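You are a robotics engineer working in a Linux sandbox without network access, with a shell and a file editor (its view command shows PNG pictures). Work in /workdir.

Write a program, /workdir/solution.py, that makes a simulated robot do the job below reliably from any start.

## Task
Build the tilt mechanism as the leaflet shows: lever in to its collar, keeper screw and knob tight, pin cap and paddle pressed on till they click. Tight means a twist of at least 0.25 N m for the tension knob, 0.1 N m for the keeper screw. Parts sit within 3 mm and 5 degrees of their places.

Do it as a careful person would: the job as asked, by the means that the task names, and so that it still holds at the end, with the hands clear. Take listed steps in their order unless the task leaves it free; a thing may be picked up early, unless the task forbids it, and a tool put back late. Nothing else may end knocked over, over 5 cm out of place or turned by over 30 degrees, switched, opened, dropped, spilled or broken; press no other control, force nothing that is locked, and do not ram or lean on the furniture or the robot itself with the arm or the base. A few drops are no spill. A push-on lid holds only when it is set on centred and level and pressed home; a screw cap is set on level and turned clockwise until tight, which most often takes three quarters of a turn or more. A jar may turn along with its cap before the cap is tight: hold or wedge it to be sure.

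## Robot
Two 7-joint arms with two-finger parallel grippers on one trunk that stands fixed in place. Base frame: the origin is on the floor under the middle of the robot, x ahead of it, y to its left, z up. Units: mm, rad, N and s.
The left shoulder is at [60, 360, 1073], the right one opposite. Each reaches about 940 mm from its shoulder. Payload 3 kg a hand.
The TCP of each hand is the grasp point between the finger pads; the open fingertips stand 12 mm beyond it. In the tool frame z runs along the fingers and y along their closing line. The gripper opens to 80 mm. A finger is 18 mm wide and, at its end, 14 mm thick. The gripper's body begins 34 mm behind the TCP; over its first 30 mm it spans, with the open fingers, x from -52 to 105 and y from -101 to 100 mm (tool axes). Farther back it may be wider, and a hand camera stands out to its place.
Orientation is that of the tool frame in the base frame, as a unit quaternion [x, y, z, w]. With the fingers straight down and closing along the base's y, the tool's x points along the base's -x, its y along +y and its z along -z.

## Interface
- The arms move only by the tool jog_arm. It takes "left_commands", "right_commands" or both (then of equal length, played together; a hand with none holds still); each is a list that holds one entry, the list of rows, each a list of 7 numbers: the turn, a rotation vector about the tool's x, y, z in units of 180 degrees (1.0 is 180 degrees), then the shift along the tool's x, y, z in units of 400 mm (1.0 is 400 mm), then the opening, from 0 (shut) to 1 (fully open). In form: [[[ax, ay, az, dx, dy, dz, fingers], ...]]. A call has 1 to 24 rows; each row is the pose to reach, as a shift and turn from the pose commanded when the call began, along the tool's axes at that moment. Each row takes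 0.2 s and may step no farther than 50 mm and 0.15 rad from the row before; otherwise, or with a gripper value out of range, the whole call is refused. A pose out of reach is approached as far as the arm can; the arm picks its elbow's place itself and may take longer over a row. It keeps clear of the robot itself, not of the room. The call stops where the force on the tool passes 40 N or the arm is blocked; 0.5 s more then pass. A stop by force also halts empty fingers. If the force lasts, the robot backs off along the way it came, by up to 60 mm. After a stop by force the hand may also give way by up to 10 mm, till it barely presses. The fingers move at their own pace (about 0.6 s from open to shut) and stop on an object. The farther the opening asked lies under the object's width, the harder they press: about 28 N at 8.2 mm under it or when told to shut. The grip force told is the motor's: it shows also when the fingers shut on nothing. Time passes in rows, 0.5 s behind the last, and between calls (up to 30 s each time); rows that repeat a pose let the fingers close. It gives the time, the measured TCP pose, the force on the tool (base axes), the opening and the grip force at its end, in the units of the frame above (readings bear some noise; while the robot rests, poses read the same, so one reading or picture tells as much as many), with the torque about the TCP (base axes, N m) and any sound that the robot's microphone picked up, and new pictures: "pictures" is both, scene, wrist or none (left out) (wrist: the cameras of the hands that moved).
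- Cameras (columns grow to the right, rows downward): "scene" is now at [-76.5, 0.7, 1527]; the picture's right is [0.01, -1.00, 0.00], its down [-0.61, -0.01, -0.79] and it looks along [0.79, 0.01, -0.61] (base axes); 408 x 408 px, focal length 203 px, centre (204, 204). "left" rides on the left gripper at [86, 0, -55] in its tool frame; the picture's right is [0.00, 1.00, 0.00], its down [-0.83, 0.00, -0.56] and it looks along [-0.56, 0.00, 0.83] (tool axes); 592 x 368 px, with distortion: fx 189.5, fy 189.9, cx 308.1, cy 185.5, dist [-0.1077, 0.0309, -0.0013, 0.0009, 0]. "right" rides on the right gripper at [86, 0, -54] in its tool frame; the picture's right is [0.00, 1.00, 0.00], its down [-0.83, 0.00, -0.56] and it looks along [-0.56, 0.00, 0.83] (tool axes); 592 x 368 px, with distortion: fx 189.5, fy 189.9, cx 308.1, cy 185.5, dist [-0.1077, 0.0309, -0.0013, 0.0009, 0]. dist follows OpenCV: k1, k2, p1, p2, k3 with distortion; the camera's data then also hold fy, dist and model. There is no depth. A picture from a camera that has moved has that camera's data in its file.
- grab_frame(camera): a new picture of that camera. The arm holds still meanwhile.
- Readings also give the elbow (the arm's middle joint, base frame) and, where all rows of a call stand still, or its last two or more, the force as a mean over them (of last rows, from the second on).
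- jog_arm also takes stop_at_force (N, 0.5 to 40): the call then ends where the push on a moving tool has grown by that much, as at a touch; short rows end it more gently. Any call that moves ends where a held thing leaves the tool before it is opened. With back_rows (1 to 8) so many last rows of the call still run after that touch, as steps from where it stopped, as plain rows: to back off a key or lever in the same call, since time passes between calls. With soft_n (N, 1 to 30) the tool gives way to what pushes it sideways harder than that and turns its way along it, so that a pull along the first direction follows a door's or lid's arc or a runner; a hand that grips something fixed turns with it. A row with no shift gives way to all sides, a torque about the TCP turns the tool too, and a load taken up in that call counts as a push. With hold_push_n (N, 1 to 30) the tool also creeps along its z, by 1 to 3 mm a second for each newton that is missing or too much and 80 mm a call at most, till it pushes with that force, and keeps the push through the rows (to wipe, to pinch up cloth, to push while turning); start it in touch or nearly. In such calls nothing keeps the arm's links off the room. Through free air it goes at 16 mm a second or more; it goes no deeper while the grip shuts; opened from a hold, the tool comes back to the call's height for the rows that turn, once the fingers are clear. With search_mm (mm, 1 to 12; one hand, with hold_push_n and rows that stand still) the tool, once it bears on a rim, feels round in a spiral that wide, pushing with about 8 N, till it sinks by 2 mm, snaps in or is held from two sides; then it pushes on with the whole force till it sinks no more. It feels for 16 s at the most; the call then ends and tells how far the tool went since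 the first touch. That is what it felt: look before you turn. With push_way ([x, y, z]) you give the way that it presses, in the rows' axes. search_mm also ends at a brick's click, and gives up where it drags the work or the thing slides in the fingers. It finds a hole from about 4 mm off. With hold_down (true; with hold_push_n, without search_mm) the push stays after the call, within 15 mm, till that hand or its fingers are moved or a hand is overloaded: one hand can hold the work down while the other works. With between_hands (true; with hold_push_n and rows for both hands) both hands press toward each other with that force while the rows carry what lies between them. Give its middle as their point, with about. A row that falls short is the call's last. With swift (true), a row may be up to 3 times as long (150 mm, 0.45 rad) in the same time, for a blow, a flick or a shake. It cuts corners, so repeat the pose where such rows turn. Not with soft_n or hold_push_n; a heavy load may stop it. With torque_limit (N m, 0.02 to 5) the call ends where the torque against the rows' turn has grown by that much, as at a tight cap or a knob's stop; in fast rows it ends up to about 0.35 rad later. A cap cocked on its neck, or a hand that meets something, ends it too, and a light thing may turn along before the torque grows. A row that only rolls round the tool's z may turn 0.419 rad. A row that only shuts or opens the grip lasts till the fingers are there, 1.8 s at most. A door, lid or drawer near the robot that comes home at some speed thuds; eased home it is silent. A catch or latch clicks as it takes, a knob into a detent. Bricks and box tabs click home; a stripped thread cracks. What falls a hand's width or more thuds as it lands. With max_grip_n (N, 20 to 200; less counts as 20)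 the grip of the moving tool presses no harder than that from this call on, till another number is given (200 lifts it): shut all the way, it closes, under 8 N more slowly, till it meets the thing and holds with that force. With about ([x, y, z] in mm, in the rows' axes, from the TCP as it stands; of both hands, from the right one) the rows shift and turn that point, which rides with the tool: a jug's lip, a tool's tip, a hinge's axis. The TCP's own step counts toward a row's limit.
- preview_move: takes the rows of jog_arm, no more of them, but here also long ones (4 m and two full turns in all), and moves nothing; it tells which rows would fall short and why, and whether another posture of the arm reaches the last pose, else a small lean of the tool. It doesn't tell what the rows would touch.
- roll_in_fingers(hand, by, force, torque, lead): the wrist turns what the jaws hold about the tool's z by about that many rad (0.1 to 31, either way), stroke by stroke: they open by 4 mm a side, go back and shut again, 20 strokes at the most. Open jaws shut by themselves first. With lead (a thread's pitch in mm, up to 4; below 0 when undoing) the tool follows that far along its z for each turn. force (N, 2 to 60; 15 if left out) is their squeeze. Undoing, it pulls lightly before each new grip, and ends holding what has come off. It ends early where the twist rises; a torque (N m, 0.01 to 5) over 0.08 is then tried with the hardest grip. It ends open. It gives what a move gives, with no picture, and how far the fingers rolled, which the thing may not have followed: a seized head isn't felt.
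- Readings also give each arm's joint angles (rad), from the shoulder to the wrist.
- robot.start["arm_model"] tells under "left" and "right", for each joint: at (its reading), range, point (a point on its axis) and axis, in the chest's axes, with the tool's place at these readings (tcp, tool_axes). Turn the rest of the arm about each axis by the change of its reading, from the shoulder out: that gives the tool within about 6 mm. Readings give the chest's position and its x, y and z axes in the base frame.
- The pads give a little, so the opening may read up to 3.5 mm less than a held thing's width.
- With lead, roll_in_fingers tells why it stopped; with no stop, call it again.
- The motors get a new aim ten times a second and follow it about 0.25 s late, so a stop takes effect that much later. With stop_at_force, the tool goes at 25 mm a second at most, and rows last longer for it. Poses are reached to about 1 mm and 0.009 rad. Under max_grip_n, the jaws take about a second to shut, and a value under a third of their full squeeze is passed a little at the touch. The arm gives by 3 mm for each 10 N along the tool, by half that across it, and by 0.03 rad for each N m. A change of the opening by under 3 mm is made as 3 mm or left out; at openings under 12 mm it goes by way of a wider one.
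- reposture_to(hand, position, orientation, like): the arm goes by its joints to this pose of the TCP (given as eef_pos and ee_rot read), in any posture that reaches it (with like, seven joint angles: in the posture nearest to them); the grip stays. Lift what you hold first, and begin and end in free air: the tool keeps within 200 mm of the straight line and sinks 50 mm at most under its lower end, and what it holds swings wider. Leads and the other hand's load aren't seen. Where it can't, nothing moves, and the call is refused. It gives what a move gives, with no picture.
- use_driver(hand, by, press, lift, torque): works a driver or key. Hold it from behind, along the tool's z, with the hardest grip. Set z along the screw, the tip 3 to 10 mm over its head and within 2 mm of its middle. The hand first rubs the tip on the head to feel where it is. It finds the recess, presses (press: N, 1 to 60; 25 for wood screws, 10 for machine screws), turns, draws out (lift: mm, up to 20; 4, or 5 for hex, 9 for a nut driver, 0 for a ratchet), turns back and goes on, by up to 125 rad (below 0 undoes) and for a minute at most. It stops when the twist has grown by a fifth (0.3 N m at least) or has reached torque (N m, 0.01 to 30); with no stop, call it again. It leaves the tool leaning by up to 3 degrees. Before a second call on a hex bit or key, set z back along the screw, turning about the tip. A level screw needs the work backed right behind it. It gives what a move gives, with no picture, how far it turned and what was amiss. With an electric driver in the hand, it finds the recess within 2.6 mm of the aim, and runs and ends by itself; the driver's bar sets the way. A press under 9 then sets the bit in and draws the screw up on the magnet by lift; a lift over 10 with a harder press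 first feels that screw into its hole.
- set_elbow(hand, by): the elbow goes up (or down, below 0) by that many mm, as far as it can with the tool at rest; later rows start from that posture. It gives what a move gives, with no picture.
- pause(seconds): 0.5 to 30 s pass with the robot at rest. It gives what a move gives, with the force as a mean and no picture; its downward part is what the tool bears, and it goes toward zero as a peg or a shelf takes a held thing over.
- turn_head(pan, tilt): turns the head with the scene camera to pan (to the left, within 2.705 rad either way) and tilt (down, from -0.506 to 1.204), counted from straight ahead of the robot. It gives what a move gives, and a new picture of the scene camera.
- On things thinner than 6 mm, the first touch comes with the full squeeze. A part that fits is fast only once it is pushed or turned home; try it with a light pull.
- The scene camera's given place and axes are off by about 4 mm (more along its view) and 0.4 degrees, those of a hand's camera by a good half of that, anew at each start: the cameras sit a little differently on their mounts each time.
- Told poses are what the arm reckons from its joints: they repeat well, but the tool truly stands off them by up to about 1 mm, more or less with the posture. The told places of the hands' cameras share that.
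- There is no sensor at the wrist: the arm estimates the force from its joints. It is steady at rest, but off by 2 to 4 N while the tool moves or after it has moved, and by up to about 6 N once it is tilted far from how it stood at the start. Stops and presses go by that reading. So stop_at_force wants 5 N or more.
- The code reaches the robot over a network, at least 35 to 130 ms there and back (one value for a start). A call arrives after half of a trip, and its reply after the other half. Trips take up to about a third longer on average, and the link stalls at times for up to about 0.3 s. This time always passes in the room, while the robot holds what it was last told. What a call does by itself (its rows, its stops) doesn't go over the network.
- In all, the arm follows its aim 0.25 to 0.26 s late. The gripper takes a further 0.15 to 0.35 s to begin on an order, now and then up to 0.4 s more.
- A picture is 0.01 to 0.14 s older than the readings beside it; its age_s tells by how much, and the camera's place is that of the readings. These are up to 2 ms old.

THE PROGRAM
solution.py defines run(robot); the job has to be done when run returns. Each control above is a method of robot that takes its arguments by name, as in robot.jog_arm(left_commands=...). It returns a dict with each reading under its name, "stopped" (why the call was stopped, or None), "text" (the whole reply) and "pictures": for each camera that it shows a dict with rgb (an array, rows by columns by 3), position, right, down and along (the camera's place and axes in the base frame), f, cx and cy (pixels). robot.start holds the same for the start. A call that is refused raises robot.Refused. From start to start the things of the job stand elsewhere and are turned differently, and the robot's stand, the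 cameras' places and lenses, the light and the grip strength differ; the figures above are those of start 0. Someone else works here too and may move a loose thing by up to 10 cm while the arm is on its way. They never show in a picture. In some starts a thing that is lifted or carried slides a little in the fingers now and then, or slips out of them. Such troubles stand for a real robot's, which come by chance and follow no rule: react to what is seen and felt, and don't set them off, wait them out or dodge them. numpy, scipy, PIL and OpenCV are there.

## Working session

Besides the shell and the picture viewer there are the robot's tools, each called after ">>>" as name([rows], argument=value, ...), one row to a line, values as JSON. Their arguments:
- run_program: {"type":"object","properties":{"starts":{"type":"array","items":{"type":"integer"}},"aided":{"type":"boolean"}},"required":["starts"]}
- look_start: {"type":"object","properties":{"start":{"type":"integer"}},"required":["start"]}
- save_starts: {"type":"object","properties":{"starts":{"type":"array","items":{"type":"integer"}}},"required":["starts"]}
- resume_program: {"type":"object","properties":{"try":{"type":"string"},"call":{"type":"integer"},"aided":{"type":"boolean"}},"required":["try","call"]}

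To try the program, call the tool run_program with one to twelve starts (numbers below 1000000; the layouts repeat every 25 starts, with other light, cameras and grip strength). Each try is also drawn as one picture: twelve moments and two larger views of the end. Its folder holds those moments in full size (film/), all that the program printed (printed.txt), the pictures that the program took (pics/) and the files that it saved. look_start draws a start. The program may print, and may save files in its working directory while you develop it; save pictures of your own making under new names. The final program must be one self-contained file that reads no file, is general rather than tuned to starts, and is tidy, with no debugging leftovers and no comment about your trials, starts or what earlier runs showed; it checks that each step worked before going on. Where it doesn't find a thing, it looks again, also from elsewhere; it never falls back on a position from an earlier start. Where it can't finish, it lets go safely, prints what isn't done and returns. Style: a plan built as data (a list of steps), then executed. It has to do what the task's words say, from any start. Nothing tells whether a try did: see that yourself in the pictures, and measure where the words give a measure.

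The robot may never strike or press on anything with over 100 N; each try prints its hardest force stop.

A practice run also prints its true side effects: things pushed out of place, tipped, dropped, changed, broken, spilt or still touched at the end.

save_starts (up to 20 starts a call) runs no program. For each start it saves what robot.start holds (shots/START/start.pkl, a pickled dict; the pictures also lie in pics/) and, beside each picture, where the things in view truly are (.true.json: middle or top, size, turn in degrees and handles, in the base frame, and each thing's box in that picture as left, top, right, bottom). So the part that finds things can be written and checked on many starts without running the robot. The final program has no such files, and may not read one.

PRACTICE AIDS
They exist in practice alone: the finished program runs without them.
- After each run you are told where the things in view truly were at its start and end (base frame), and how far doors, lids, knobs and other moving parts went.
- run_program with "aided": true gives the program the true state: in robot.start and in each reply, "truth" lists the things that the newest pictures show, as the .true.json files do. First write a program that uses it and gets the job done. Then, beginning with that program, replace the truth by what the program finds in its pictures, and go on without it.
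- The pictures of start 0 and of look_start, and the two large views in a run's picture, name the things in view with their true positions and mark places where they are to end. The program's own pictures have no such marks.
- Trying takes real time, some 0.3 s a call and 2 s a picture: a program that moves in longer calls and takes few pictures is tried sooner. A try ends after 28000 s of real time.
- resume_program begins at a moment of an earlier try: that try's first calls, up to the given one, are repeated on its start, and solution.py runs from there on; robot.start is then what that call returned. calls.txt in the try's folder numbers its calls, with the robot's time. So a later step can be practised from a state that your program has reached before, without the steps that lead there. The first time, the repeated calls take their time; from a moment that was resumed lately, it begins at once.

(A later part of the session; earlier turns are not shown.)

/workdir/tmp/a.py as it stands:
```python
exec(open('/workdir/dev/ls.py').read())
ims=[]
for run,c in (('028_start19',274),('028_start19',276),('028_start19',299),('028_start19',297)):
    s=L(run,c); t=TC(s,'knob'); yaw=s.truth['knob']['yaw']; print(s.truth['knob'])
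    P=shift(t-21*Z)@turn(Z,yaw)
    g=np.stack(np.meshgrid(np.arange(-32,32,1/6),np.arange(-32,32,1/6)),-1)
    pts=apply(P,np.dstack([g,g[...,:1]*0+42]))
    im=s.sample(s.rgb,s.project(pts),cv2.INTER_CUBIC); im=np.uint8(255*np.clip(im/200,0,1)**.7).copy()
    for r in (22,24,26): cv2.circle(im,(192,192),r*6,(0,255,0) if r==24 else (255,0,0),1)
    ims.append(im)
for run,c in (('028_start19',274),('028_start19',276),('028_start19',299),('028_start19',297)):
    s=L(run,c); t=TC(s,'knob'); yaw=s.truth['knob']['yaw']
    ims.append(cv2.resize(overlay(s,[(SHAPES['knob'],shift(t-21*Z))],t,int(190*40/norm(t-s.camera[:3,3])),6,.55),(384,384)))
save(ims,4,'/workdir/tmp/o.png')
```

```bash
cd /workdir; cat src/h_steps.py
```

```text
# ---------------------------------------------------------------- the steps

KNOB_LEAD = 1.5
SLID_OUT = 182.5  # the screwdriver's tip should be no farther from the left hand's grasp point
STROKE_LEAD = 0.75  # how far the keeper screw sinks in one stroke
DRIVEN = (-3.8, 0.5)  # between these heights over the driven screw's top the screwdriver's tip is in its recess
LOOSE = 5.5  # and below this one it may be in the recess of the screw that is not yet driven
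PRESSES = (8, 14, 20, 25, 29, 33, 36, 42, 50)
NUDGES = [np.zeros(3)] * 2 + [apply(turn(Z, degrees), (size, 0, 0)) for size, degrees in
                              ((1, 0), (1, 180), (1, 90), (1, 270), (2, 45), (2, 225), (2, 135), (2, 315), (2.5, 180), (2.5, 0))]
# The screwdriver's pose as it passes from hand to hand, and the left hand's grips from behind.
# The two hands close crosswise, so that each one's pads true up what the other's leave free.
MEETING = frame((0, 4, 3), (680, -130, 920))
FROM_BEHIND, FROM_ASIDE = grips(180, 29.2, (0,), (90, 270)), PARTS[DRIVER].grips[:2]
# Where the left hand holds against the push of the right one.
BACKINGS = {"cap": SEATS["pin"] @ shift(0, 0, 91.5), "paddle": frame(Y, (LEVER_HOLE[0], 33, 36))}


def clear_ground(bench, poses):
    """Moves aside what stands where the plate is to come."""
    for name in movable(bench):
        if min(gap(SHAPES["plate"], pose, apply(bench.pose(name), SHAPES[name].cloud)) for pose in poses) < 9:
            set_aside(bench, name)


def hold_board(bench, hand):
    """Presses the board down with the shut fingers; the push lasts till the hand is moved."""
    spots = apply(bench.board, list(itertools.product((-150, -110, -70, -30), hand.side * np.arange(260, 440, 35), [17])))
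    ways = [[shift(spot + up * Z) @ turn(Z, roll) @ DOWN for up in (0, 70)] for spot in spots for roll in (0, 45, -45, 90, -90)]
    best, _ = bench.rate(hand, ways, 0, bench.cloud(hand), tight=6)
    if best is None:
        raise Trouble("there is no room to hold the board")
    bench.travel(hand, ways[best][1], 0)
    hand.feel(shift(0, 0, -8) @ ways[best][0], step=3)
    hand.rows([hand.aim] * 6, hold_push_n=20, hold_down=True)


def draw_plate(bench):
    """Hooks the shut fingers behind the nearer cheek and draws the plate toward the robot."""
    plate = bench.poses["plate"]
    toward = -np.sign(plate[0, 1]) * plate[:3, 1]
    pull = toward * np.clip(plate[0, 3] - 790, 30, 90)
    clear_ground(bench, [shift(share * pull) @ plate for share in (0.5, 1)])
    hooks = [shift(10 * toward) @ plate @ shift(-5, 0, 52) @ turn(Z, 90 * np.sign(plate[0, 1])) @ turn(Y, pitch) @ DOWN
             for pitch in (-15, -22, -29)]
    rated = [(*bench.rate(hand, [[hook, shift(0, 0, 40) @ hook] for hook in hooks], 0, bench.points()), hand) for hand in bench.hands]
    best, _, hand = min(rated, key=lambda r: r[1])
    if best is None:
        raise Trouble("the plate is out of reach")
    bench.park(hand)
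    hold_board(bench, hand.other)
    bench.travel(hand, shift(0, 0, 40) @ hooks[best], 0)
    if not hand.feel(hooks[best], step=4):
        hand.feel(shift(pull + 10 * toward + 14 * Z) @ hooks[best], force=36, step=5)
    hand.feel(shift(-6 * toward) @ hand.aim, shift(0, 0, 40) @ hand.aim, force=15, step=5)
    hand.other.line(shift(0, 0, 30) @ hand.other.aim, step=6)


def bring_plate(bench):
    work = bench.board @ WORK
    clear_ground(bench, [work])
    if "plate" not in bench.poses:
        locate(bench, "plate")
    if apart(bench.poses["plate"], work) > 6:
        if not direct_move(bench, "plate", on_floor(work), bench.hands, movable(bench)):
            draw_plate(bench)
            withdraw(bench)
            survey(bench)  # the board may have slid along
        hand = fetch(bench, "plate", on_floor(work)).hand
        set_down(bench, hand, on_floor(work))
    sight_plate(bench, bench.left)
    if apart(bench.poses["plate"], work) > 10:
        raise Trouble("the plate is not at the place for the work")


def bring(bench, name):
    """Fetches a part and holds it before its seat; returns the turn that it has there."""
    hand = bench.hand_for(name)
    if bench.watcher is not hand:
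        sight_plate(bench, hand)
    fetch(bench, name, in_seat(bench, name))
    return approach(bench, hand, in_seat(bench, name))


def take_aim(bench, hand):
    """Measures the load and, where enough of it shows, the plate in one picture."""
    shot = hand.look()
    shot.blockers.append((hand.other.shape(), hand.other.pose))
    if hand.held != DRIVER:
        check_load(bench, hand, shot)
    found = fit_plate(bench, bench.poses["plate"], [shot], 1.5, (4, 3, 2, 1.5))
    if found.support > 0.3 and found.count > 100:
        bench.poses["plate"] = found.pose


def insert(bench, hand, spin):
    """Slides the load into its seat by feel; where it bears on something, tries a little to the sides."""
    name, part = hand.held, PARTS[hand.held]
    take_aim(bench, hand)
    seat, way = bench.seat(name), np.array(part.way, float)
    at = lambda point: seat @ shift(point) @ spin @ hand.grip.pose
    hand.feel(at(way[0]))
    depth = way[0, 2]
    for count, nudge in enumerate(NUDGES):
        ahead = [(*way[np.abs(way[:, 2] - depth).argmin(), :2], depth), *way[way[:, 2] < depth], way[-1] - 3 * Z]
        hand.feel(*(at(point + nudge * part.stray) for point in ahead), force=part.push if count else 6, step=part.pace)
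        if not hand.bears(hand.grip):
            raise Trouble(f"the {name} has left the fingers")
        depth = (inv(seat) @ bench.pose(name))[2, 3]
        if depth - way[-1, 2] <= part.home:
            bench.mounted[name] = inv(bench.poses["plate"]) @ seat @ shift(way[-1])
            return
        hand.line(shift(4 * seat[:3, 2]) @ hand.aim, step=4)
        depth += 4
    hand.feel(shift((way[0, 2] - depth) * seat[:3, 2]) @ hand.aim, force=20, step=4)
    raise Trouble(f"the {name} does not go in")


def mount(bench, name):
    hand = bench.hand_for(name)
    if name not in bench.mounted:
        insert(bench, hand, bring(bench, name))
        let_go(hand)
    check_seat(bench, hand, name)


def set_screw(bench, name):
    mount(bench, name)
    check_seat(bench, bench.right, "keeper")


def touch(bench, hand, spot):
    """Sets the shut fingertips against a spot whose z points out of it; returns the force read before the touch."""
    pitches = [(pitch, spin) for pitch in (-28, -40, -55, 40, 55) for spin in range(0, 360, 15)]
    tips = [turn(Z, spin) @ turn(Y, pitch) @ DOWN @ shift(9.2 * np.sign(pitch), 0, -12.4) for pitch, spin in pitches]
    ways = [[spot @ shift(0, 0, out) @ tip for out in (4, 10, 20)] for tip in tips]
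    best, _ = bench.rate(hand, ways, 0, bench.cloud(hand), [abs(pitch) / 15 for pitch, _ in pitches], 0)
    if best is None:
        raise Trouble(f"the {hand.name} hand has no room to press")
    bench.travel(hand, ways[best][-1], 0)
    hand.feel(ways[best][0], step=4)
    idle = hand.force
    if not hand.feel(spot @ shift(0, 0, -8) @ tips[best], force=5, step=1):
        raise Trouble(f"the {hand.name} hand felt nothing to press on")
    return idle


def clicked(bench):
    return any("snap" in sound or "click" in sound for hand in bench.hands for sound in hand.sounds)


def squeeze(bench, idles):
    """Presses with both hands across the plate, equally hard and harder step by step, till it clicks; then eases off."""
    left, right = bench.hands
    ways = [-hand.side * bench.poses["plate"][:3, 1] for hand in bench.hands]
    forces, out = (PRESSES[:5], 0) if right.held else (PRESSES, 12)
    for force in forces:
        goals = [shift(way * np.clip((force + (hand.force - idle) @ way) / 2.4, 0, 6)) @ hand.aim
                 for hand, way, idle in zip(bench.hands, ways, idles)]
        reply = left.rows([blend(left.aim, goals[0], 0.5), goals[0]], partner=[blend(right.aim, goals[1], 0.5), goals[1]])
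        if clicked(bench) or reply["stopped"]:
            break
    eased = [[shift(share * ((hand.pose - hand.aim)[:3, 3] - out * way)) @ hand.aim for share in np.linspace(0, 1, 9)[1:]]
             for hand, way in zip(bench.hands, ways)]
    left.rows(eased[0], partner=eased[1])


def press_on(bench, name):
    """The right hand pushes a part on till it clicks, while the left one holds against it."""
    left, right = bench.hands
    if name == "paddle" and name not in bench.mounted:
        bench.mounted["lever"] = check_seat(bench, right, "lever")
    spin = None if name in bench.mounted else bring(bench, name)
    if spin is not None:
        left.sounds, right.sounds = [], []
    if not clicked(bench):
        idle = touch(bench, left, bench.poses["plate"] @ BACKINGS[name])
        if spin is not None:
            own = right.force
            insert(bench, right, spin)
            if name == "cap" and not clicked(bench):  # let go too early, it may spring off
                squeeze(bench, (idle, own))
            let_go(right)
            if not clicked(bench) and seated(bench, name, [right.look()]) is None:
                left.feel(shift(15 * bench.poses["plate"][:3, 1]) @ left.aim, force=15, step=5)
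                check_seat(bench, right, name)
                idle = touch(bench, left, bench.poses["plate"] @ BACKINGS[name])
        if not clicked(bench):
            squeeze(bench, (idle, touch(bench, right, bench.pose(name) @ shift(0, 0, SHAPES[name].size[2] + 2))))
        left.feel(shift(15 * bench.poses["plate"][:3, 1]) @ left.aim, force=15, step=5)
    check_seat(bench, right, name)
    if not clicked(bench):
        raise Trouble(f"the {name} has not clicked")


def screw_on_knob(bench):
    """Sets the knob on the stud and turns it till it is down and tight."""
    hand = bench.left
    if "knob" in bench.mounted:
        grip, place = PARTS["knob"].grips[0], on_floor(bench.pose("knob"))
        cost, pose = access(bench, hand, "knob", grip, place, bench.cloud(hand, "knob"))
        if cost == np.inf:
            raise Trouble("there is no room to turn the knob")
        bench.travel(hand, shift(0, 0, 50) @ pose @ grip.pose, grip.width + 12)
        hand.feel(pose @ grip.pose, step=4)
    else:
        insert(bench, hand, bring(bench, "knob"))
        grip, hand.held, hand.grip = hand.grip, None, None
    to_go, tight = (bench.mounted["knob"] - SEATS["knob"])[2, 3], False
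    for _ in range(8):
        reply = hand.work("roll_in_fingers", by=20, force=30, torque=0.4, lead=KNOB_LEAD)
        to_go, tight = to_go - reply["fingers rolled"] * KNOB_LEAD / (2 * np.pi), "twist" in (reply["stopped"] or "")
        if reply["stopped"] or to_go < -5:
            break
    if tight and to_go > 3.5:  # it has jammed on the way down
        hand.work("roll_in_fingers", by=-3, force=30, torque=1, lead=-KNOB_LEAD)
    bench.mounted["knob"] = SEATS["knob"] @ shift(0, 0, 0 if tight and to_go < 3.5 else np.clip(to_go, 5, 10))
    hand.asked = 0
    hand.fingers(grip.width + 10)
    hand.feel(shift(0, 0, 45) @ hand.aim, force=12, step=5)
    if not (tight and to_go < 3.5):
        raise Trouble("the knob is not down and tight")
    check_seat(bench, hand, "knob")


def hand_over(bench, giver, choices):
    """Passes the screwdriver to the other hand, which takes it in one of the given grips."""
    taker = giver.other
    bench.park(taker)
    bench.travel(giver, MEETING @ giver.grip.pose)
    shots = [giver.look()]
    check_load(bench, giver, shots[0])
    ways = [[bench.pose(DRIVER) @ grip.pose @ shift(0, 0, -out) for out in (0, 25, 55)] for grip in choices]
    best, _ = bench.rate(taker, ways, 46, bench.cloud(taker), [grip.cost for grip in choices])
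    if best is None:
        raise Trouble("there is no room to pass the screwdriver")
    bench.travel(taker, ways[best][-1], 46)
    shots.append(taker.look())
    shots[1].blockers.append((giver.shape(), giver.pose))
    pose = fit(SHAPES[DRIVER], bench.pose(DRIVER), shots, (1.5, 1.5, 1.5, 1, 1, 1)).pose
    for roll in (0, 7.5, -7.5, 15, -15, 0):  # the opening tells when the pads lie on the flats of the handle
        grip = replace(choices[best], pose=turn(Z, roll) @ choices[best].pose)
        taker.fingers(46)
        if not taker.feel(pose @ grip.pose, force=8, step=5):
            taker.fingers(0)
        if not grip.width + 0.6 < taker.opening < 38:
            break
    if not taker.bears(grip):
        taker.fingers(46)
        taker.feel(ways[best][-1], force=15, step=5)
        raise Trouble(f"the {taker.name} hand did not get hold of the screwdriver")
    taker.held, taker.move, taker.grip = DRIVER, replace(giver.move, grip=grip), grip
    giver.grip = replace(giver.grip, width=38)
    let_go(giver)
    giver.line(giver.aim @ shift(0, 0, -50), step=15)
    bench.park(giver)


def sight_tip(hand):
    """Measures where the screwdriver's tip is: how far out by a touch on the board below, and how far aside by sight."""
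    touched, length = hand.feel(shift(0, 0, -70) @ hand.aim, force=5), hand.pose[2, 3] - BOARD
    hand.line(shift(0, 0, 45) @ hand.aim, step=10)
    tip = find_tip(hand.look(), length) if touched and hand.bears(hand.grip) else None
    if tip is not None:
        hand.grip = replace(hand.grip, pose=shift(-hand.move.grip.pose[:3, 3]) @ hand.move.grip.pose @ swing(tip, Z) @ shift(-tip))
    return tip


def reseat(hand, tip):
    """Stands the screwdriver on its tip and brings the hand over it; with a soft grip, rocks the hand down the handle."""
    hand.line(shift(0, 0, -35) @ hand.aim, step=10)
    hand.feel(shift(0, 0, -25) @ hand.aim, force=5)
    hand.line(hand.aim @ shift(tip[0], tip[1], 2), step=1.5)
    for _ in range(6):
        if tip[2] > SLID_OUT and hand.pose[2, 3] - BOARD > SLID_OUT - 4 and hand.bears(hand.grip):
            hand.rows([hand.aim @ turn(Y, 6 * np.sin(k * np.pi / 4)) for k in range(1, 17)], hold_push_n=20, max_grip_n=20)
    hand.rows([hand.aim] * 3, max_grip_n=200)
    hand.rise(12)


def true_up(bench, hand):
    """Finds the screwdriver's tip over a free spot, and reseats it if it points far aside or has slid out."""
    spots = apply(bench.board, list(itertools.product(range(-70, 1, 10), range(100, 390, 10), [0])))
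    spot = spots[cKDTree(bench.points(DRIVER)[:, :2]).query(spots[:, :2])[0].argmax()]
    bench.park(hand.other)
    approach(bench, hand, Place(shift(spot), np.outer((20, 25), Z), 0))
    tip = sight_tip(hand)
    for _ in range(2):
        if tip is not None and (norm(tip[:2] / (7, 4)) > 1 or tip[2] > SLID_OUT):
            reseat(hand, tip)
            tip = sight_tip(hand)
    return tip is not None and norm(tip[:2]) < 12 and tip[2] < SLID_OUT + 6


def lay_driver(bench, hand):
    """For a screwdriver that has slid down in the left hand: stands its tip on the board, leans it over and lets go."""
    spot = apply(bench.board, (-65, 220, 0))
    hand.grip = replace(hand.grip, pose=shift(0, 0, 216 - hand.grip.pose[2, 3]) @ hand.grip.pose, width=45)
    bench.park(hand.other)
    bench.travel(hand, shift(spot + 245 * Z) @ turn(Z, 90) @ DOWN)
    hand.feel(shift(0, 0, -90) @ hand.aim, force=5, step=3)
    hand.feel(*(about(shift(0, 0, 2) @ hand.aim, spot, turn(X, -degrees)) for degrees in range(5, 71, 5)), force=12, step=5)
    bench.poses[DRIVER] = shift(spot + 102 * Y) @ turn(Z, 90) @ resting(DRIVER, *PARTS[DRIVER].rests[0])
    let_go(hand)


def pick_driver(bench):
    """Ends with the screwdriver in the right hand; where that cannot get at it, the left one passes it over."""
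    if fetch(bench, DRIVER, on_floor(MEETING)).hand is bench.left:
        hand_over(bench, bench.left, FROM_ASIDE)


def take_driver(bench):
    """Ends with the screwdriver held from behind by the left hand."""
    if bench.left.held != DRIVER:
        pick_driver(bench)
        lay = bench.right.move.source
        flats = inv(lay) @ frame(lay[:3, 2], lay[:3, 3])
        hand_over(bench, bench.right, [replace(grip, pose=flats @ grip.pose) for grip in FROM_BEHIND])
    if not true_up(bench, bench.left):
        if bench.left.bears(bench.left.grip):
            return_driver(bench)
        raise Trouble("the screwdriver does not sit straight in the left hand")


def screw_top(bench):
    """The top of the keeper screw's head, once it is driven home."""
    return bench.seat("screw") @ shift(0, 0, SHAPES["screw"].size[2])


def stroke(bench, hand, stray):
    """Winds the screwdriver back, sets its tip on the screw, presses, turns it by three quarters and lifts it.

    stray is how far the tip has moved in the tool's frame since it was seen; the turn takes that back.
    Returns the tip's height over the driven screw's top, whether the screw bore a firm twist, and the new stray.
    """
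    back = np.degrees(hand.arm.limits[6, 1] - 0.5 - hand.joints[6])
    shares = np.r_[np.linspace(0, 1, int(abs(back) / 18) + 2)[1:], 1]
    hand.rows([about(hand.aim, bench.pose(DRIVER)[:3, 3], turn(Z, share * back)) for share in shares], swift=True)
    take_aim(bench, hand)
    hand.aim, hand.doubt = hand.pose, np.zeros(2)
    spot, yaw = screw_top(bench)[:3, 3], heading(bench.pose(DRIVER))
    aimed = lambda: hand.aim @ inv(hand.grip.pose)
    turned = lambda: (yaw - heading(aimed()) + 30) % 360 - 30
    at = lambda z, degrees: shift(*spot[:2], z) @ turn(Z, yaw - degrees) @ hand.grip.pose @ shift(stray * (degrees / 270 - 1))
    twist = lambda steps, **limit: hand.rows([at(aimed()[2, 3], turned() + step) for step in steps], hold_push_n=10, **limit)

    hand.feel(at(aimed()[2, 3] - 3, 0), at(spot[2] - 6, 0), force=5, step=1.5)
    twist([0] * 3)
    tight = False
    for _ in range(8):
        if tight or turned() > 260 or not hand.bears(hand.grip):
            break
        if twist(np.arange(4, 272 - turned(), 4)[:23], torque_limit=0.3)["stopped"] or hand.moment[2] > 0.3:
            twist([0, 0, 0, 3, 6, 9, 12, 12, 12])
            tight = hand.moment[2] > 0.4
    if tight:
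        twist([-4, -8])
    height = bench.pose(DRIVER)[2, 3] - spot[2]
    take_aim(bench, hand)
    stray = 0.6 * np.r_[(screw_top(bench) - bench.pose(DRIVER))[:2, 3], 0] @ hand.pose[:3, :3]  # the rest springs back
    hand.rise(12)
    return height, tight, stray


def turn_down(bench, hand, stray):
    """Makes strokes while each one sinks by what the thread allows; returns how many, and whether the screw is tight."""
    before = None
    for count in itertools.count(1):
        height, tight, stray = stroke(bench, hand, stray)
        gain, before = min(LOOSE - height, STROKE_LEAD) if count == 1 else before - height, height
        if not hand.bears(hand.grip):
            raise Trouble("the screwdriver has left the fingers")
        if tight or height < DRIVEN[0] or not 0.2 < gain / STROKE_LEAD < 2.2:
            return count, tight and DRIVEN[0] < height < DRIVEN[1]


def drive_screw(bench):
    """Turns the keeper screw in till it is down and tight. Where the strokes stop gaining, the tip is measured anew."""
    misses = 0
    while misses < 6:
        take_driver(bench)
        approach(bench, bench.left, Place(screw_top(bench), np.outer((12, 26), Z), 0))
        strokes, tight = turn_down(bench, bench.left, NUDGES[int(misses)])
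        if tight:
            bench.mounted["screw"], bench.screw_tight = SEATS["screw"], True
            return bench.left.line(shift(0, 0, 25) @ bench.left.aim, step=10)
        misses += 1 if strokes < 3 else 0.2
    raise Trouble("the keeper screw is not down and tight")


def return_driver(bench):
    home = bench.homes.get(DRIVER)
    if home is None:
        return
    if bench.left.held == DRIVER:
        hand_over(bench, bench.left, FROM_ASIDE)
    else:
        pick_driver(bench)
    set_down(bench, bench.right, on_floor(home))
    locate(bench, DRIVER)
    if apart(bench.poses[DRIVER] @ turn(Z, -heading(inv(home) @ bench.poses[DRIVER])), home) > 20:
        raise Trouble("the screwdriver is not back in its place")
    del bench.homes[DRIVER]


def withdraw(bench):
    for hand in bench.hands:
        bench.park(hand)


# ---------------------------------------------------------------- the plan

PLAN = [
    ("find the parts", survey),
    ("bring the plate within reach of both hands", bring_plate),
    ("calibrate the hand cameras on the plate", calibrate_cameras),
    ("set the rubber stop on its peg", mount, "stop"),
    ("lower the housing between the cheeks", mount, "housing"),
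    ("push the pivot pin through", mount, "pin"),
    ("press the pin cap on", press_on, "cap"),
    ("set the spring over the stud", mount, "spring"),
    ("set the sleeve over the spring", mount, "sleeve"),
    ("lay the washer on the spring", mount, "washer"),
    ("screw the tension knob on tight", screw_on_knob),
    ("push the lever in to its collar", mount, "lever"),
    ("set the keeper over the lever", mount, "keeper"),
    ("set the keeper screw in its hole", set_screw, "screw"),
    ("tighten the keeper screw", drive_screw),
    ("put the screwdriver back", return_driver),
    ("press the paddle on", press_on, "paddle"),
    ("stand the gas lift in the socket", mount, "gas lift"),
    ("take the hands away", withdraw),
]
TRIES = 5


def put_down(bench, hand):
    """Sets the load down where it came from, or else on a free spot."""
    name, cloud = hand.held, bench.cloud(hand)
    known = {"plate": [bench.board @ WORK], DRIVER: [bench.homes.get(DRIVER)]}.get(name, []) + [hand.move.source]
    free = (pose for spot in free_spots(bench, name) for pose in free_poses(bench, name, spot, PARTS[name].rests))
    for place in map(on_floor, itertools.chain(known, free)):
        if access(bench, hand, name, hand.move.grip, place, cloud)[0] < np.inf:
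            return set_down(bench, hand, place)
    raise Trouble(f"there is no place to set the {name} down")


def recover(bench):
    """After a trouble: notes what the hands have lost and sets down what they hold, except a screwdriver ready for use."""
    bench.watcher = None
    for hand in bench.hands:
        name = hand.held
        ready = name == DRIVER and hand.move.grip.pose[2, 2] < -0.99
        if hand.drift > 1.7 and name != "plate":
            bench.unwind(hand)
        if name and not hand.pinches():
            toppled = shift(bench.middle(name)) @ resting(name, *LYING)
            bench.poses[name] = grounded(name, toppled if ready else bench.pose(name), BOARD)
            hand.held = hand.grip = None
        elif name and not ready:
            put_down(bench, hand)
        elif name and not hand.bears(hand.grip):
            lay_driver(bench, hand)


def resume(bench, action):
    """Gets ready to try a step again; the keeper and its screw may have been upset as long as they are loose."""
    recover(bench)
    if action not in (drive_screw, return_driver) and bench.left.held:
        return_driver(bench)
    for name in ("keeper", "screw"):
        if name in bench.mounted and not bench.screw_tight:
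            check_seat(bench, bench.right, name)


def attempt(bench, action, *arguments):
    try:
        action(bench, *arguments)
        return True
    except Trouble as trouble:
        print(f"  trouble: {trouble}")
        return False


def give_up(bench, steps):
    for action in (recover, return_driver, withdraw):
        if "board" in bench.poses:
            any(attempt(bench, action) for _ in range(2))
    print("Not done: " + "; ".join(title for title, *_ in steps))


def run(robot):
    bench, index, failures, went_well = Bench(robot), 0, [0] * len(PLAN), True
    while index < len(PLAN):
        title, action, *part = PLAN[index]
        print(title)
        went_well = (went_well or attempt(bench, resume, action)) and attempt(bench, action, *part)
        failures[index] += not went_well
        if failures[index] == TRIES:
            return give_up(bench, PLAN[index:])
        undone = [i for i, (_, _, *part) in enumerate(PLAN[:index]) if part and part[0] not in bench.mounted]
        index = min(undone + [index + went_well])
    print("The tilt mechanism is built.")
```

```bash
cd /workdir; cat dev/ls.py; cat dev/ev.sh dev/lg.sh; ls runs | tail -30; ls runs/059_start66 | head; cat dev/drop.py
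```

```text
"""exec(open('dev/ls.py').read()): L(run,call) -> Shot with .truth .state ; bench_at(run,call)"""
exec(open('/workdir/dev/base.py').read())
from PIL import Image
class FH:
    shapes={}; shape=Hand.shape
def L(run,call):
    d=pickle.load(open(f'/workdir/runs/{run}/shots/{call:04d}.pkl','rb'))
    hs=d['state']['hands'][d['hand']=='right']; h=FH(); h.name=d['hand']
    for k,v in hs.items(): setattr(h,k,v)
    pic=dict(d['pic']); pic['rgb']=cv2.imdecode(pic['rgb'],1)
    s=Shot(pic,h); s.truth,s.fresh,s.state,s.no=d['truth'],d['fresh'],d['state'],call
    return s
def calls(run): return [int(f[-8:-4]) for f in sorted(glob.glob(f'/workdir/runs/{run}/shots/*.pkl'))]
def bench_at(run,call=None,step=None):
    class Rb: start=pickle.load(open(f'/workdir/runs/{run}/start.pkl','rb'))
    B=Bench(Rb); s=L(run,call).state if call else pickle.load(open(f'/workdir/runs/{run}/state{step:02d}.pkl','rb'))
    B.poses,B.mounted,B.missing,B.homes=s["poses"],s["mounted"],s.get("missing",{}),s.get("homes",{})
    for h,d in zip(B.hands,s['hands']):
        for k in('mount','wood','held','barred','aim','asked','lens','pose','joints','opening'): setattr(h,k,d[k])
        h.grip=d['grip'] and Grip(**d['grip'])
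    return B
def TC(s,n): return np.array(s.truth[n]['centre'],float)
exec(open('/workdir/dev/offshot.py').read().split('def overlay')[1].join(['def overlay','']))
_bench_at=bench_at
def bench_at(*a,**k):
    B=_bench_at(*a,**k)
    for n,p in B.poses.items(): B.poses[n]=rigid(p[:3,:3],p[:3,3])
    for n,p in B.mounted.items(): B.mounted[n]=rigid(p[:3,:3],p[:3,3])
    return B
#!/bin/sh
# ev.sh RUN PATTERN [width] : main events from the first line that matches
grep -a "TROUBLE\|CONFIRM\|PICK\|FIT refit\|DROPPED\|INSERTED\|SEAT \|LOAD\|EXAM\|SEARCH" /workdir/runs/$1/log.txt | sed -n "/$2/,\$p" | sed 's/: stopped in row.*held thing.*measured one/ LOST/; s/-0\.0,/0,/g; s/0\.0,/0,/g; s/, /,/g; s/  */ /g; s/ cpu.*//' | cut -c1-${3:-150}
#!/bin/sh
# lg.sh RUN [from call] [to call] : compact log
awk -v a=${2:-0} -v b=${3:-99999} '$1>=a && $1<=b' /workdir/runs/$1/log.txt | sed 's/ q \[[^]]*\]//; s/jog_ //; s/{left: /{/; s/{right: /{/; s/the force on the tool changed by as much as was asked; the commanded pose now lies on the row.s line, as far along as the tool got/TOUCH/; s/stopped in row/row/; s/ (left hand)//; s/ (right hand)//; s/-0\.0,/0,/g; s/0\.0,/0,/g; s/, /,/g; s/  */ /g' | awk '{n=split($NF,p,">"); if(n>3){$NF=p[n-2]">"p[n-1]">"p[n]} print}' | cut -c1-${W:-230}
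052_start40
053_start40
054_start52
055_start52
056_start52
057_start52
058_start50
058_start51
058_start55
058_start56
058_start57
058_start58
058_start60
058_start61
058_start62
058_start63
058_start64
058_start68
059_start65
059_start66
059_start67
059_start69
059_start75
059_start76
059_start77
059_start78
059_start79
059_start80
059_start81
059_start82
calls.txt
film
film.png
log.txt
pics
printed.txt
shots
solution.py
start.pkl
state00.pkl


# ================================================================ DEV: deliberate drops to practise recovery
class _X: rng=None; done=set(); P=0.55; SEED=7
_pick3=pick
def _chance(B,key,p):
    if _X.rng is None: _X.rng=np.random.default_rng(int(abs(B.board[1,3])*1000)+_X.SEED)
    first=key not in _X.done; _X.done.add(key)
    return first and _X.rng.random()<p
def _drop(B,h,high):
    r=_X.rng; name=h.held
    if high:
        top=shift(0,0,max(r.uniform(845,900)-h.aim[2,3],0))@h.aim
        h.feel(top,force=12,step=5)
        d=turn(Z,r.uniform(0,360))[:3,0]; d[0]*=.4
        tilted=about(top,top[:3,3],turn(turn(Z,r.uniform(0,360))[:3,0],r.uniform(0,30)))
        if B.room(h,tilted,B.cloud(h))>12: h.line(tilted)
        end=shift(60*d)@h.aim
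        if B.room(h,end,B.cloud(h))<12: end=h.aim
    else: end=h.aim
    rows=[blend(h.aim,end,s) for s in (.25,.5,.75,1)]
    h.rows(rows,[min(h.grip.width+25,80)]*4); h.rows([h.aim]*3); h.fingers(h.grip.squeeze); h.lost=True
    _log('  DROPPED',name,_r(h.pose[:3,3]))
    raise Trouble('DROP '+name)
def pick(B,m):
    _pick3(B,m)
    if m.name!='plate' and _chance(B,m.name,_X.P): _drop(B,m.hand,True)
_true3=true_up
def true_up(B,h):
    ok=_true3(B,h)
    if _chance(B,'left driver',.5):
        if _X.rng.random()<.5: _drop(B,h,False)
        lay_driver(B,h); raise Trouble('DROP laid')
    return ok
```

```bash
cd /workdir; ls -t tmp/*.png | head -5; ls -t /tmp/*.py | head -5; sed -n '/def overlay/,$p' dev/offshot.py
```

```text
tmp/a.png
tmp/v1.png
tmp/v.png
tmp/k.png
tmp/o.png
/tmp/a.py
/tmp/e.py
/tmp/v.py
/tmp/t5.py
/tmp/t4.py
def overlay(s,items,centre=None,half=30,sc=8,gamma=.6,blockers=(),rot=True):
    if centre is None: x0=y0=0; H,W=s.rgb.shape[:2]
    else:
        c=s.project(np.array([centre],float))[0]; x0,y0=int(c[0])-half,int(c[1])-half; H=W=2*half
    M=np.array([[sc,0,-(x0-.5)*sc-.5],[0,sc,-(y0-.5)*sc-.5]],float)
    im=cv2.warpAffine((255*(s.rgb/255)**gamma).astype(np.uint8),M,(int(W*sc),int(H*sc)),flags=cv2.INTER_CUBIC)
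    for k,(sh,p) in enumerate(items):
        _,px,_=s.outline(sh,p,blockers)
        for q in np.clip(np.nan_to_num(px@M[:,:2].T+M[:,2]),-9999,9999): cv2.circle(im,(int(round(q[0])),int(round(q[1]))),1 if sc>3 else 0,[(0,255,0),(255,0,255),(0,255,255),(255,255,0)][k%4],-1)
    return im[::-1,::-1].copy() if rot else im
def save(ims,cols,out):
    h=max(i.shape[0] for i in ims);w=max(i.shape[1] for i in ims)
    M=np.zeros((h*(-(-len(ims)//cols)),w*cols,3),np.uint8)
    for k,i in enumerate(ims): M[k//cols*h:k//cols*h+i.shape[0],k%cols*w:k%cols*w+i.shape[1]]=i
    Image.fromarray(M).save(out)
```

```bash
cd /workdir; for r in 66 75 81 80; do echo == $r; grep -a "trouble\|Not done\|built" runs/059_start$r/printed.txt | cut -c1-110 | uniq -c; done
```

```text
== 66
      1 6   trouble: DROP cap
      1 7   trouble: DROP spring
      1 8   trouble: DROP sleeve
      1 10   trouble: DROP knob
      1 11   trouble: DROP lever
      1 12   trouble: DROP keeper
      3 12   trouble: the keeper does not go in
      1 13   trouble: the screw does not go in
      1 13   trouble: the keeper is not in its seat
      1 12   trouble: the keeper is no longer where it was
      1 18 Not done: set the keeper over the lever; set the keeper screw in its hole; tighten the keeper screw; put th
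== 75
      1 3   trouble: DROP stop
      1 7   trouble: DROP spring
      1 8   trouble: the left hand did not get through: stopped in row 10 (left hand): the held thing left the tool; t
      1 9   trouble: DROP washer
      1 11   trouble: DROP lever
      1 12   trouble: DROP keeper
      1 12   trouble: the keeper is not to be found
      2 12   trouble: the keeper is no longer where it was
      1 12   trouble: there is no way to take the keeper
      1 18 Not done: set the keeper over the lever; set the keeper screw in its hole; tighten the keeper screw; put th
== 81
      1 4   trouble: DROP housing
      1 5   trouble: DROP pin
      1 7   trouble: DROP spring
      1 7   trouble: the spring is not to be found
      1 7   trouble: the spring is no longer where it was
      1 8   trouble: DROP sleeve
      1 8   trouble: the sleeve is no longer where it was
      1 9   trouble: DROP washer
      1 13   trouble: the screw does not go in
      1 14   trouble: DROP screwdriver
      5 16   trouble: there is no way to take the paddle
      1 18 Not done: press the paddle on; stand the gas lift in the socket; take the hands away
== 80
      1 4   trouble: the housing does not go in
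      1 4   trouble: the housing is no longer where it was
      1 6   trouble: DROP cap
      1 6   trouble: the cap is no longer where it was
      1 7   trouble: DROP spring
      2 7   trouble: the left hand did not get hold of the spring
      1 10   trouble: DROP knob
      1 10   trouble: the knob has left the fingers
      1 10   trouble: the left hand did not get hold of the knob
      1 13   trouble: DROP screw
      1 14   trouble: DROP screwdriver
      1 16   trouble: DROP paddle
      1 18 The tilt mechanism is built.
```

```bash
cd /workdir; cat /tmp/a.py; sh dev/ev.sh 059_start66 "DROPPED lever" 170 | head -50
```

```text
exec(open('/workdir/dev/ls.py').read())
ims=[]
items=[(-134,10,295,15),(-134,10,340,15),(-139,10,-110,15),(-139,10,-265,15),(-78,21,-155,30),(-78,31,-248,30),(-78,31,-316,30)]
shapes=[(Shape(1.5).box((x-h,x+h),(y-6,y+6),(0,t)),(x,y,t/2),{295:'pin',340:'pin',-110:'lever',-265:'lever'}.get(y,'gas lift')) for x,h,y,t in items]+[(Shape(1.5).rod(0,7,10,at=(-5,325)),(-5,325,4),'washer')]
pool=[L(R,c) for R in('059_start77','059_start78','058_start64') for c in calls(R)[30:]]
for sh,c,n in shapes:
    cand=[]
    for s in pool:
        b=s.state['poses']['board']; p=apply(b,c); t=s.truth.get(n)
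        if t is None or norm(np.array(t['centre'][:2])-apply(b@PARTS[n].cradle,SHAPES[n].middle)[:2])<70: continue
        if not s.sees(p[None]+np.array([[0,0,0],[30,0,0],[-30,0,0],[0,30,0],[0,-30,0]]),[]).all(): continue
        cand.append((norm(s.camera[:3,3]-p),id(s),s))
    cand.sort(); pick_=[cand[0][2]]+[next(s for _,_,s in cand if angle(s.camera[:3,2],cand[0][2].camera[:3,2])>35)]
    for s in pick_:
        b=s.state['poses']['board']; ims.append(overlay(s,[(sh,b)],apply(b,c),half=40,sc=4))
save(ims,4,'/tmp/o.png')
 420 1017.8 DROPPED lever [613.9,-127.2,889.0]
 420 1017.8 TROUBLE DROP lever mount>bring>fetch>pick
 428 1030.7 EXAM lever sup 0.21 n 342 err[1.0,45.0,-2.7] tilt 90
 428 1030.7 SEARCH lever 0.62 err[1.4,-8.1,-1.1] tilt 90
 430 1036.1 EXAM lever sup 0.72 n 490 err[0.9,-0.6,-0.7] tilt 90
 430 1036.1 EXAM lever sup 0.29 n 494 err[0.8,45.0,-3.0] tilt 90
 430 1036.1 CONFIRM lever True err[0.9,-0.6,-0.7] tilt 90 z [-0.02,-1.0,-0.0]
 430 1036.1 PICK lever right grip 0 w 8 lean 15 cost 0.7 to [670.3,113.7,801.0]
 434 1042.2 FIT refit lever shots [434] sup 0.69 n 147 moved [-0.5,-0.1,0.0] turned [0,0,0.3] err[0.4,-0.7,-0.7] tilt 90
 440 1054.0 LOAD lever moved [0.1,0,0.1] err[-0.4,-1.8,-1.1] tilt 90
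 443 1065.4 INSERTED lever True in seat frame [0,0.1,0.1]
 448 1075.1 SEAT lever True true-in-plate [-44.5,-69.8,50.0] want [-46.2,-69.0,52.0]
 453 1082.4 EXAM keeper sup 0.50 n 362 err[1.3,-0.3,0.8] dyaw -0.2 tilt 0
 453 1082.4 CONFIRM keeper True err[1.3,-0.3,0.1] dyaw -0.2 tilt 0 z [0,0,1.0]
 453 1082.4 PICK keeper right grip 0 w 25 lean 10 cost 2.3 to [641.3,31.7,786.7]
 456 1086.2 FIT refit keeper shots [456] sup 0.48 n 215 moved [0.6,-0.5,0.0] turned [0,0,0.4] err[1.9,-0.8,0.2] dyaw 0.3 tilt 0
 465 1101.7 DROPPED keeper [744.7,-74.7,845.5]
 465 1101.7 TROUBLE DROP keeper mount>bring>fetch>pick
 474 1116.1 EXAM keeper sup 0.01 n 345 err[-19.9,35.1,3.9] dyaw 9.7 tilt 0
 474 1116.1 SEARCH keeper 0.47 err[0.9,-0.4,0.5] dyaw -0.6 tilt 0 | 0.29 err[-25.9,-1.8,0.5] dyaw 178.6 tilt 0 | 0.26 err[26.3,1.2,0.3] dyaw -0.3 tilt 0
 477 1121.0 EXAM keeper sup 0.46 n 671 err[1.1,-0.3,0.6] dyaw -0.9 tilt 0
 477 1121.0 EXAM keeper sup 0.30 n 671 err[-25.7,-1.8,0.5] dyaw 179.2 tilt 0
 477 1121.0 CONFIRM keeper True err[1.1,-0.3,0.2] dyaw -0.9 tilt 0 z [0,0,1.0]
 477 1121.0 PICK keeper right grip 0 w 25 lean 10 cost 5.1 to [641.3,31.1,786.7]
 480 1125.5 FIT refit keeper shots [480] sup 0.51 n 215 moved [0.9,-1.0,0.0] turned [0,0,0.2] err[2.0,-1.3,0.2] dyaw -0.7 tilt 0
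 488 1143.0 LOAD keeper moved [0,0,0.2] err[-0.1,0.6,-0.4] dyaw 0.2 tilt 0
 514 1198.1 TROUBLE the keeper does not go in mount>insert>insert
 514 1198.1 INSERTED keeper False in seat frame [1.1,0.5,25.5]
 521 1211.8 LOAD keeper moved [0.1,-0.3,0.9] err[1.7,-1.6,0.8] dyaw 0.5 tilt 0
 533 1233.2 EXAM keeper sup 0.54 n 464 err[0.8,0.4,0.6] dyaw 0.2 tilt 0
 533 1233.2 CONFIRM keeper True err[0.8,0.4,0.2] dyaw 0.2 tilt 0 z [0,0,1.0]
 533 1233.2 PICK keeper right grip 0 w 25 lean 10 cost 5.1 to [641.4,31.2,786.7]
 536 1237.4 FIT refit keeper shots [536] sup 0.49 n 215 moved [0.9,-1.0,0.0] turned [0,0,-0.3] err[1.7,-0.7,0.2] dyaw -0.0 tilt 0
 544 1254.5 LOAD keeper moved [0.1,0.8,0.4] err[-0.5,0.2,-0.1] dyaw 0.3 tilt 0
 570 1310.6 TROUBLE the keeper does not go in mount>insert>insert
 570 1310.6 INSERTED keeper False in seat frame [1.4,0.6,25.9]
 577 1324.5 LOAD keeper moved [0.1,-0.7,0.8] err[1.6,-2.3,0.9] dyaw 0.0 tilt 0
 589 1346.2 EXAM keeper sup 0.54 n 464 err[1.1,-0.1,0.9] dyaw 0.1 tilt 0
 589 1346.2 CONFIRM keeper True err[1.1,-0.1,0.2] dyaw 0.1 tilt 0 z [0,0,1.0]
 589 1346.2 PICK keeper right grip 0 w 25 lean 10 cost 5.2 to [641.4,31.2,786.7]
 592 1350.6 FIT refit keeper shots [592] sup 0.48 n 215 moved [0.6,-0.6,0.0] turned [0,0,0.0] err[1.8,-0.7,0.2] dyaw 0.1 tilt 0
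 600 1367.8 LOAD keeper moved [0,0.1,0.2] err[-0.4,-0.2,-0.7] dyaw 0.2 tilt 0
 626 1422.3 TROUBLE the keeper does not go in mount>insert>insert
 626 1422.3 INSERTED keeper False in seat frame [1.8,-0.2,25.4]
 633 1436.0 LOAD keeper moved [0.2,-1.1,0.9] err[2.0,-2.5,0.9] dyaw 0.2 tilt 0
 645 1459.2 EXAM keeper sup 0.50 n 464 err[0.9,-0.3,0.7] dyaw -0.1 tilt 0
 645 1459.2 CONFIRM keeper True err[0.9,-0.3,0.2] dyaw -0.1 tilt 0 z [0,0,1.0]
 645 1459.2 PICK keeper right grip 0 w 25 lean 10 cost 5.5 to [641.8,31.3,786.7]
 648 1464.0 FIT refit keeper shots [648] sup 0.50 n 215 moved [1.1,-0.4,0.0] turned [0,0,0.3] err[2.0,-0.7,0.2] dyaw 0.3 tilt 0
 656 1481.2 LOAD keeper moved [0,0.5,0.3] err[-0.6,0.3,-0.2] dyaw 0.1 tilt 1
```

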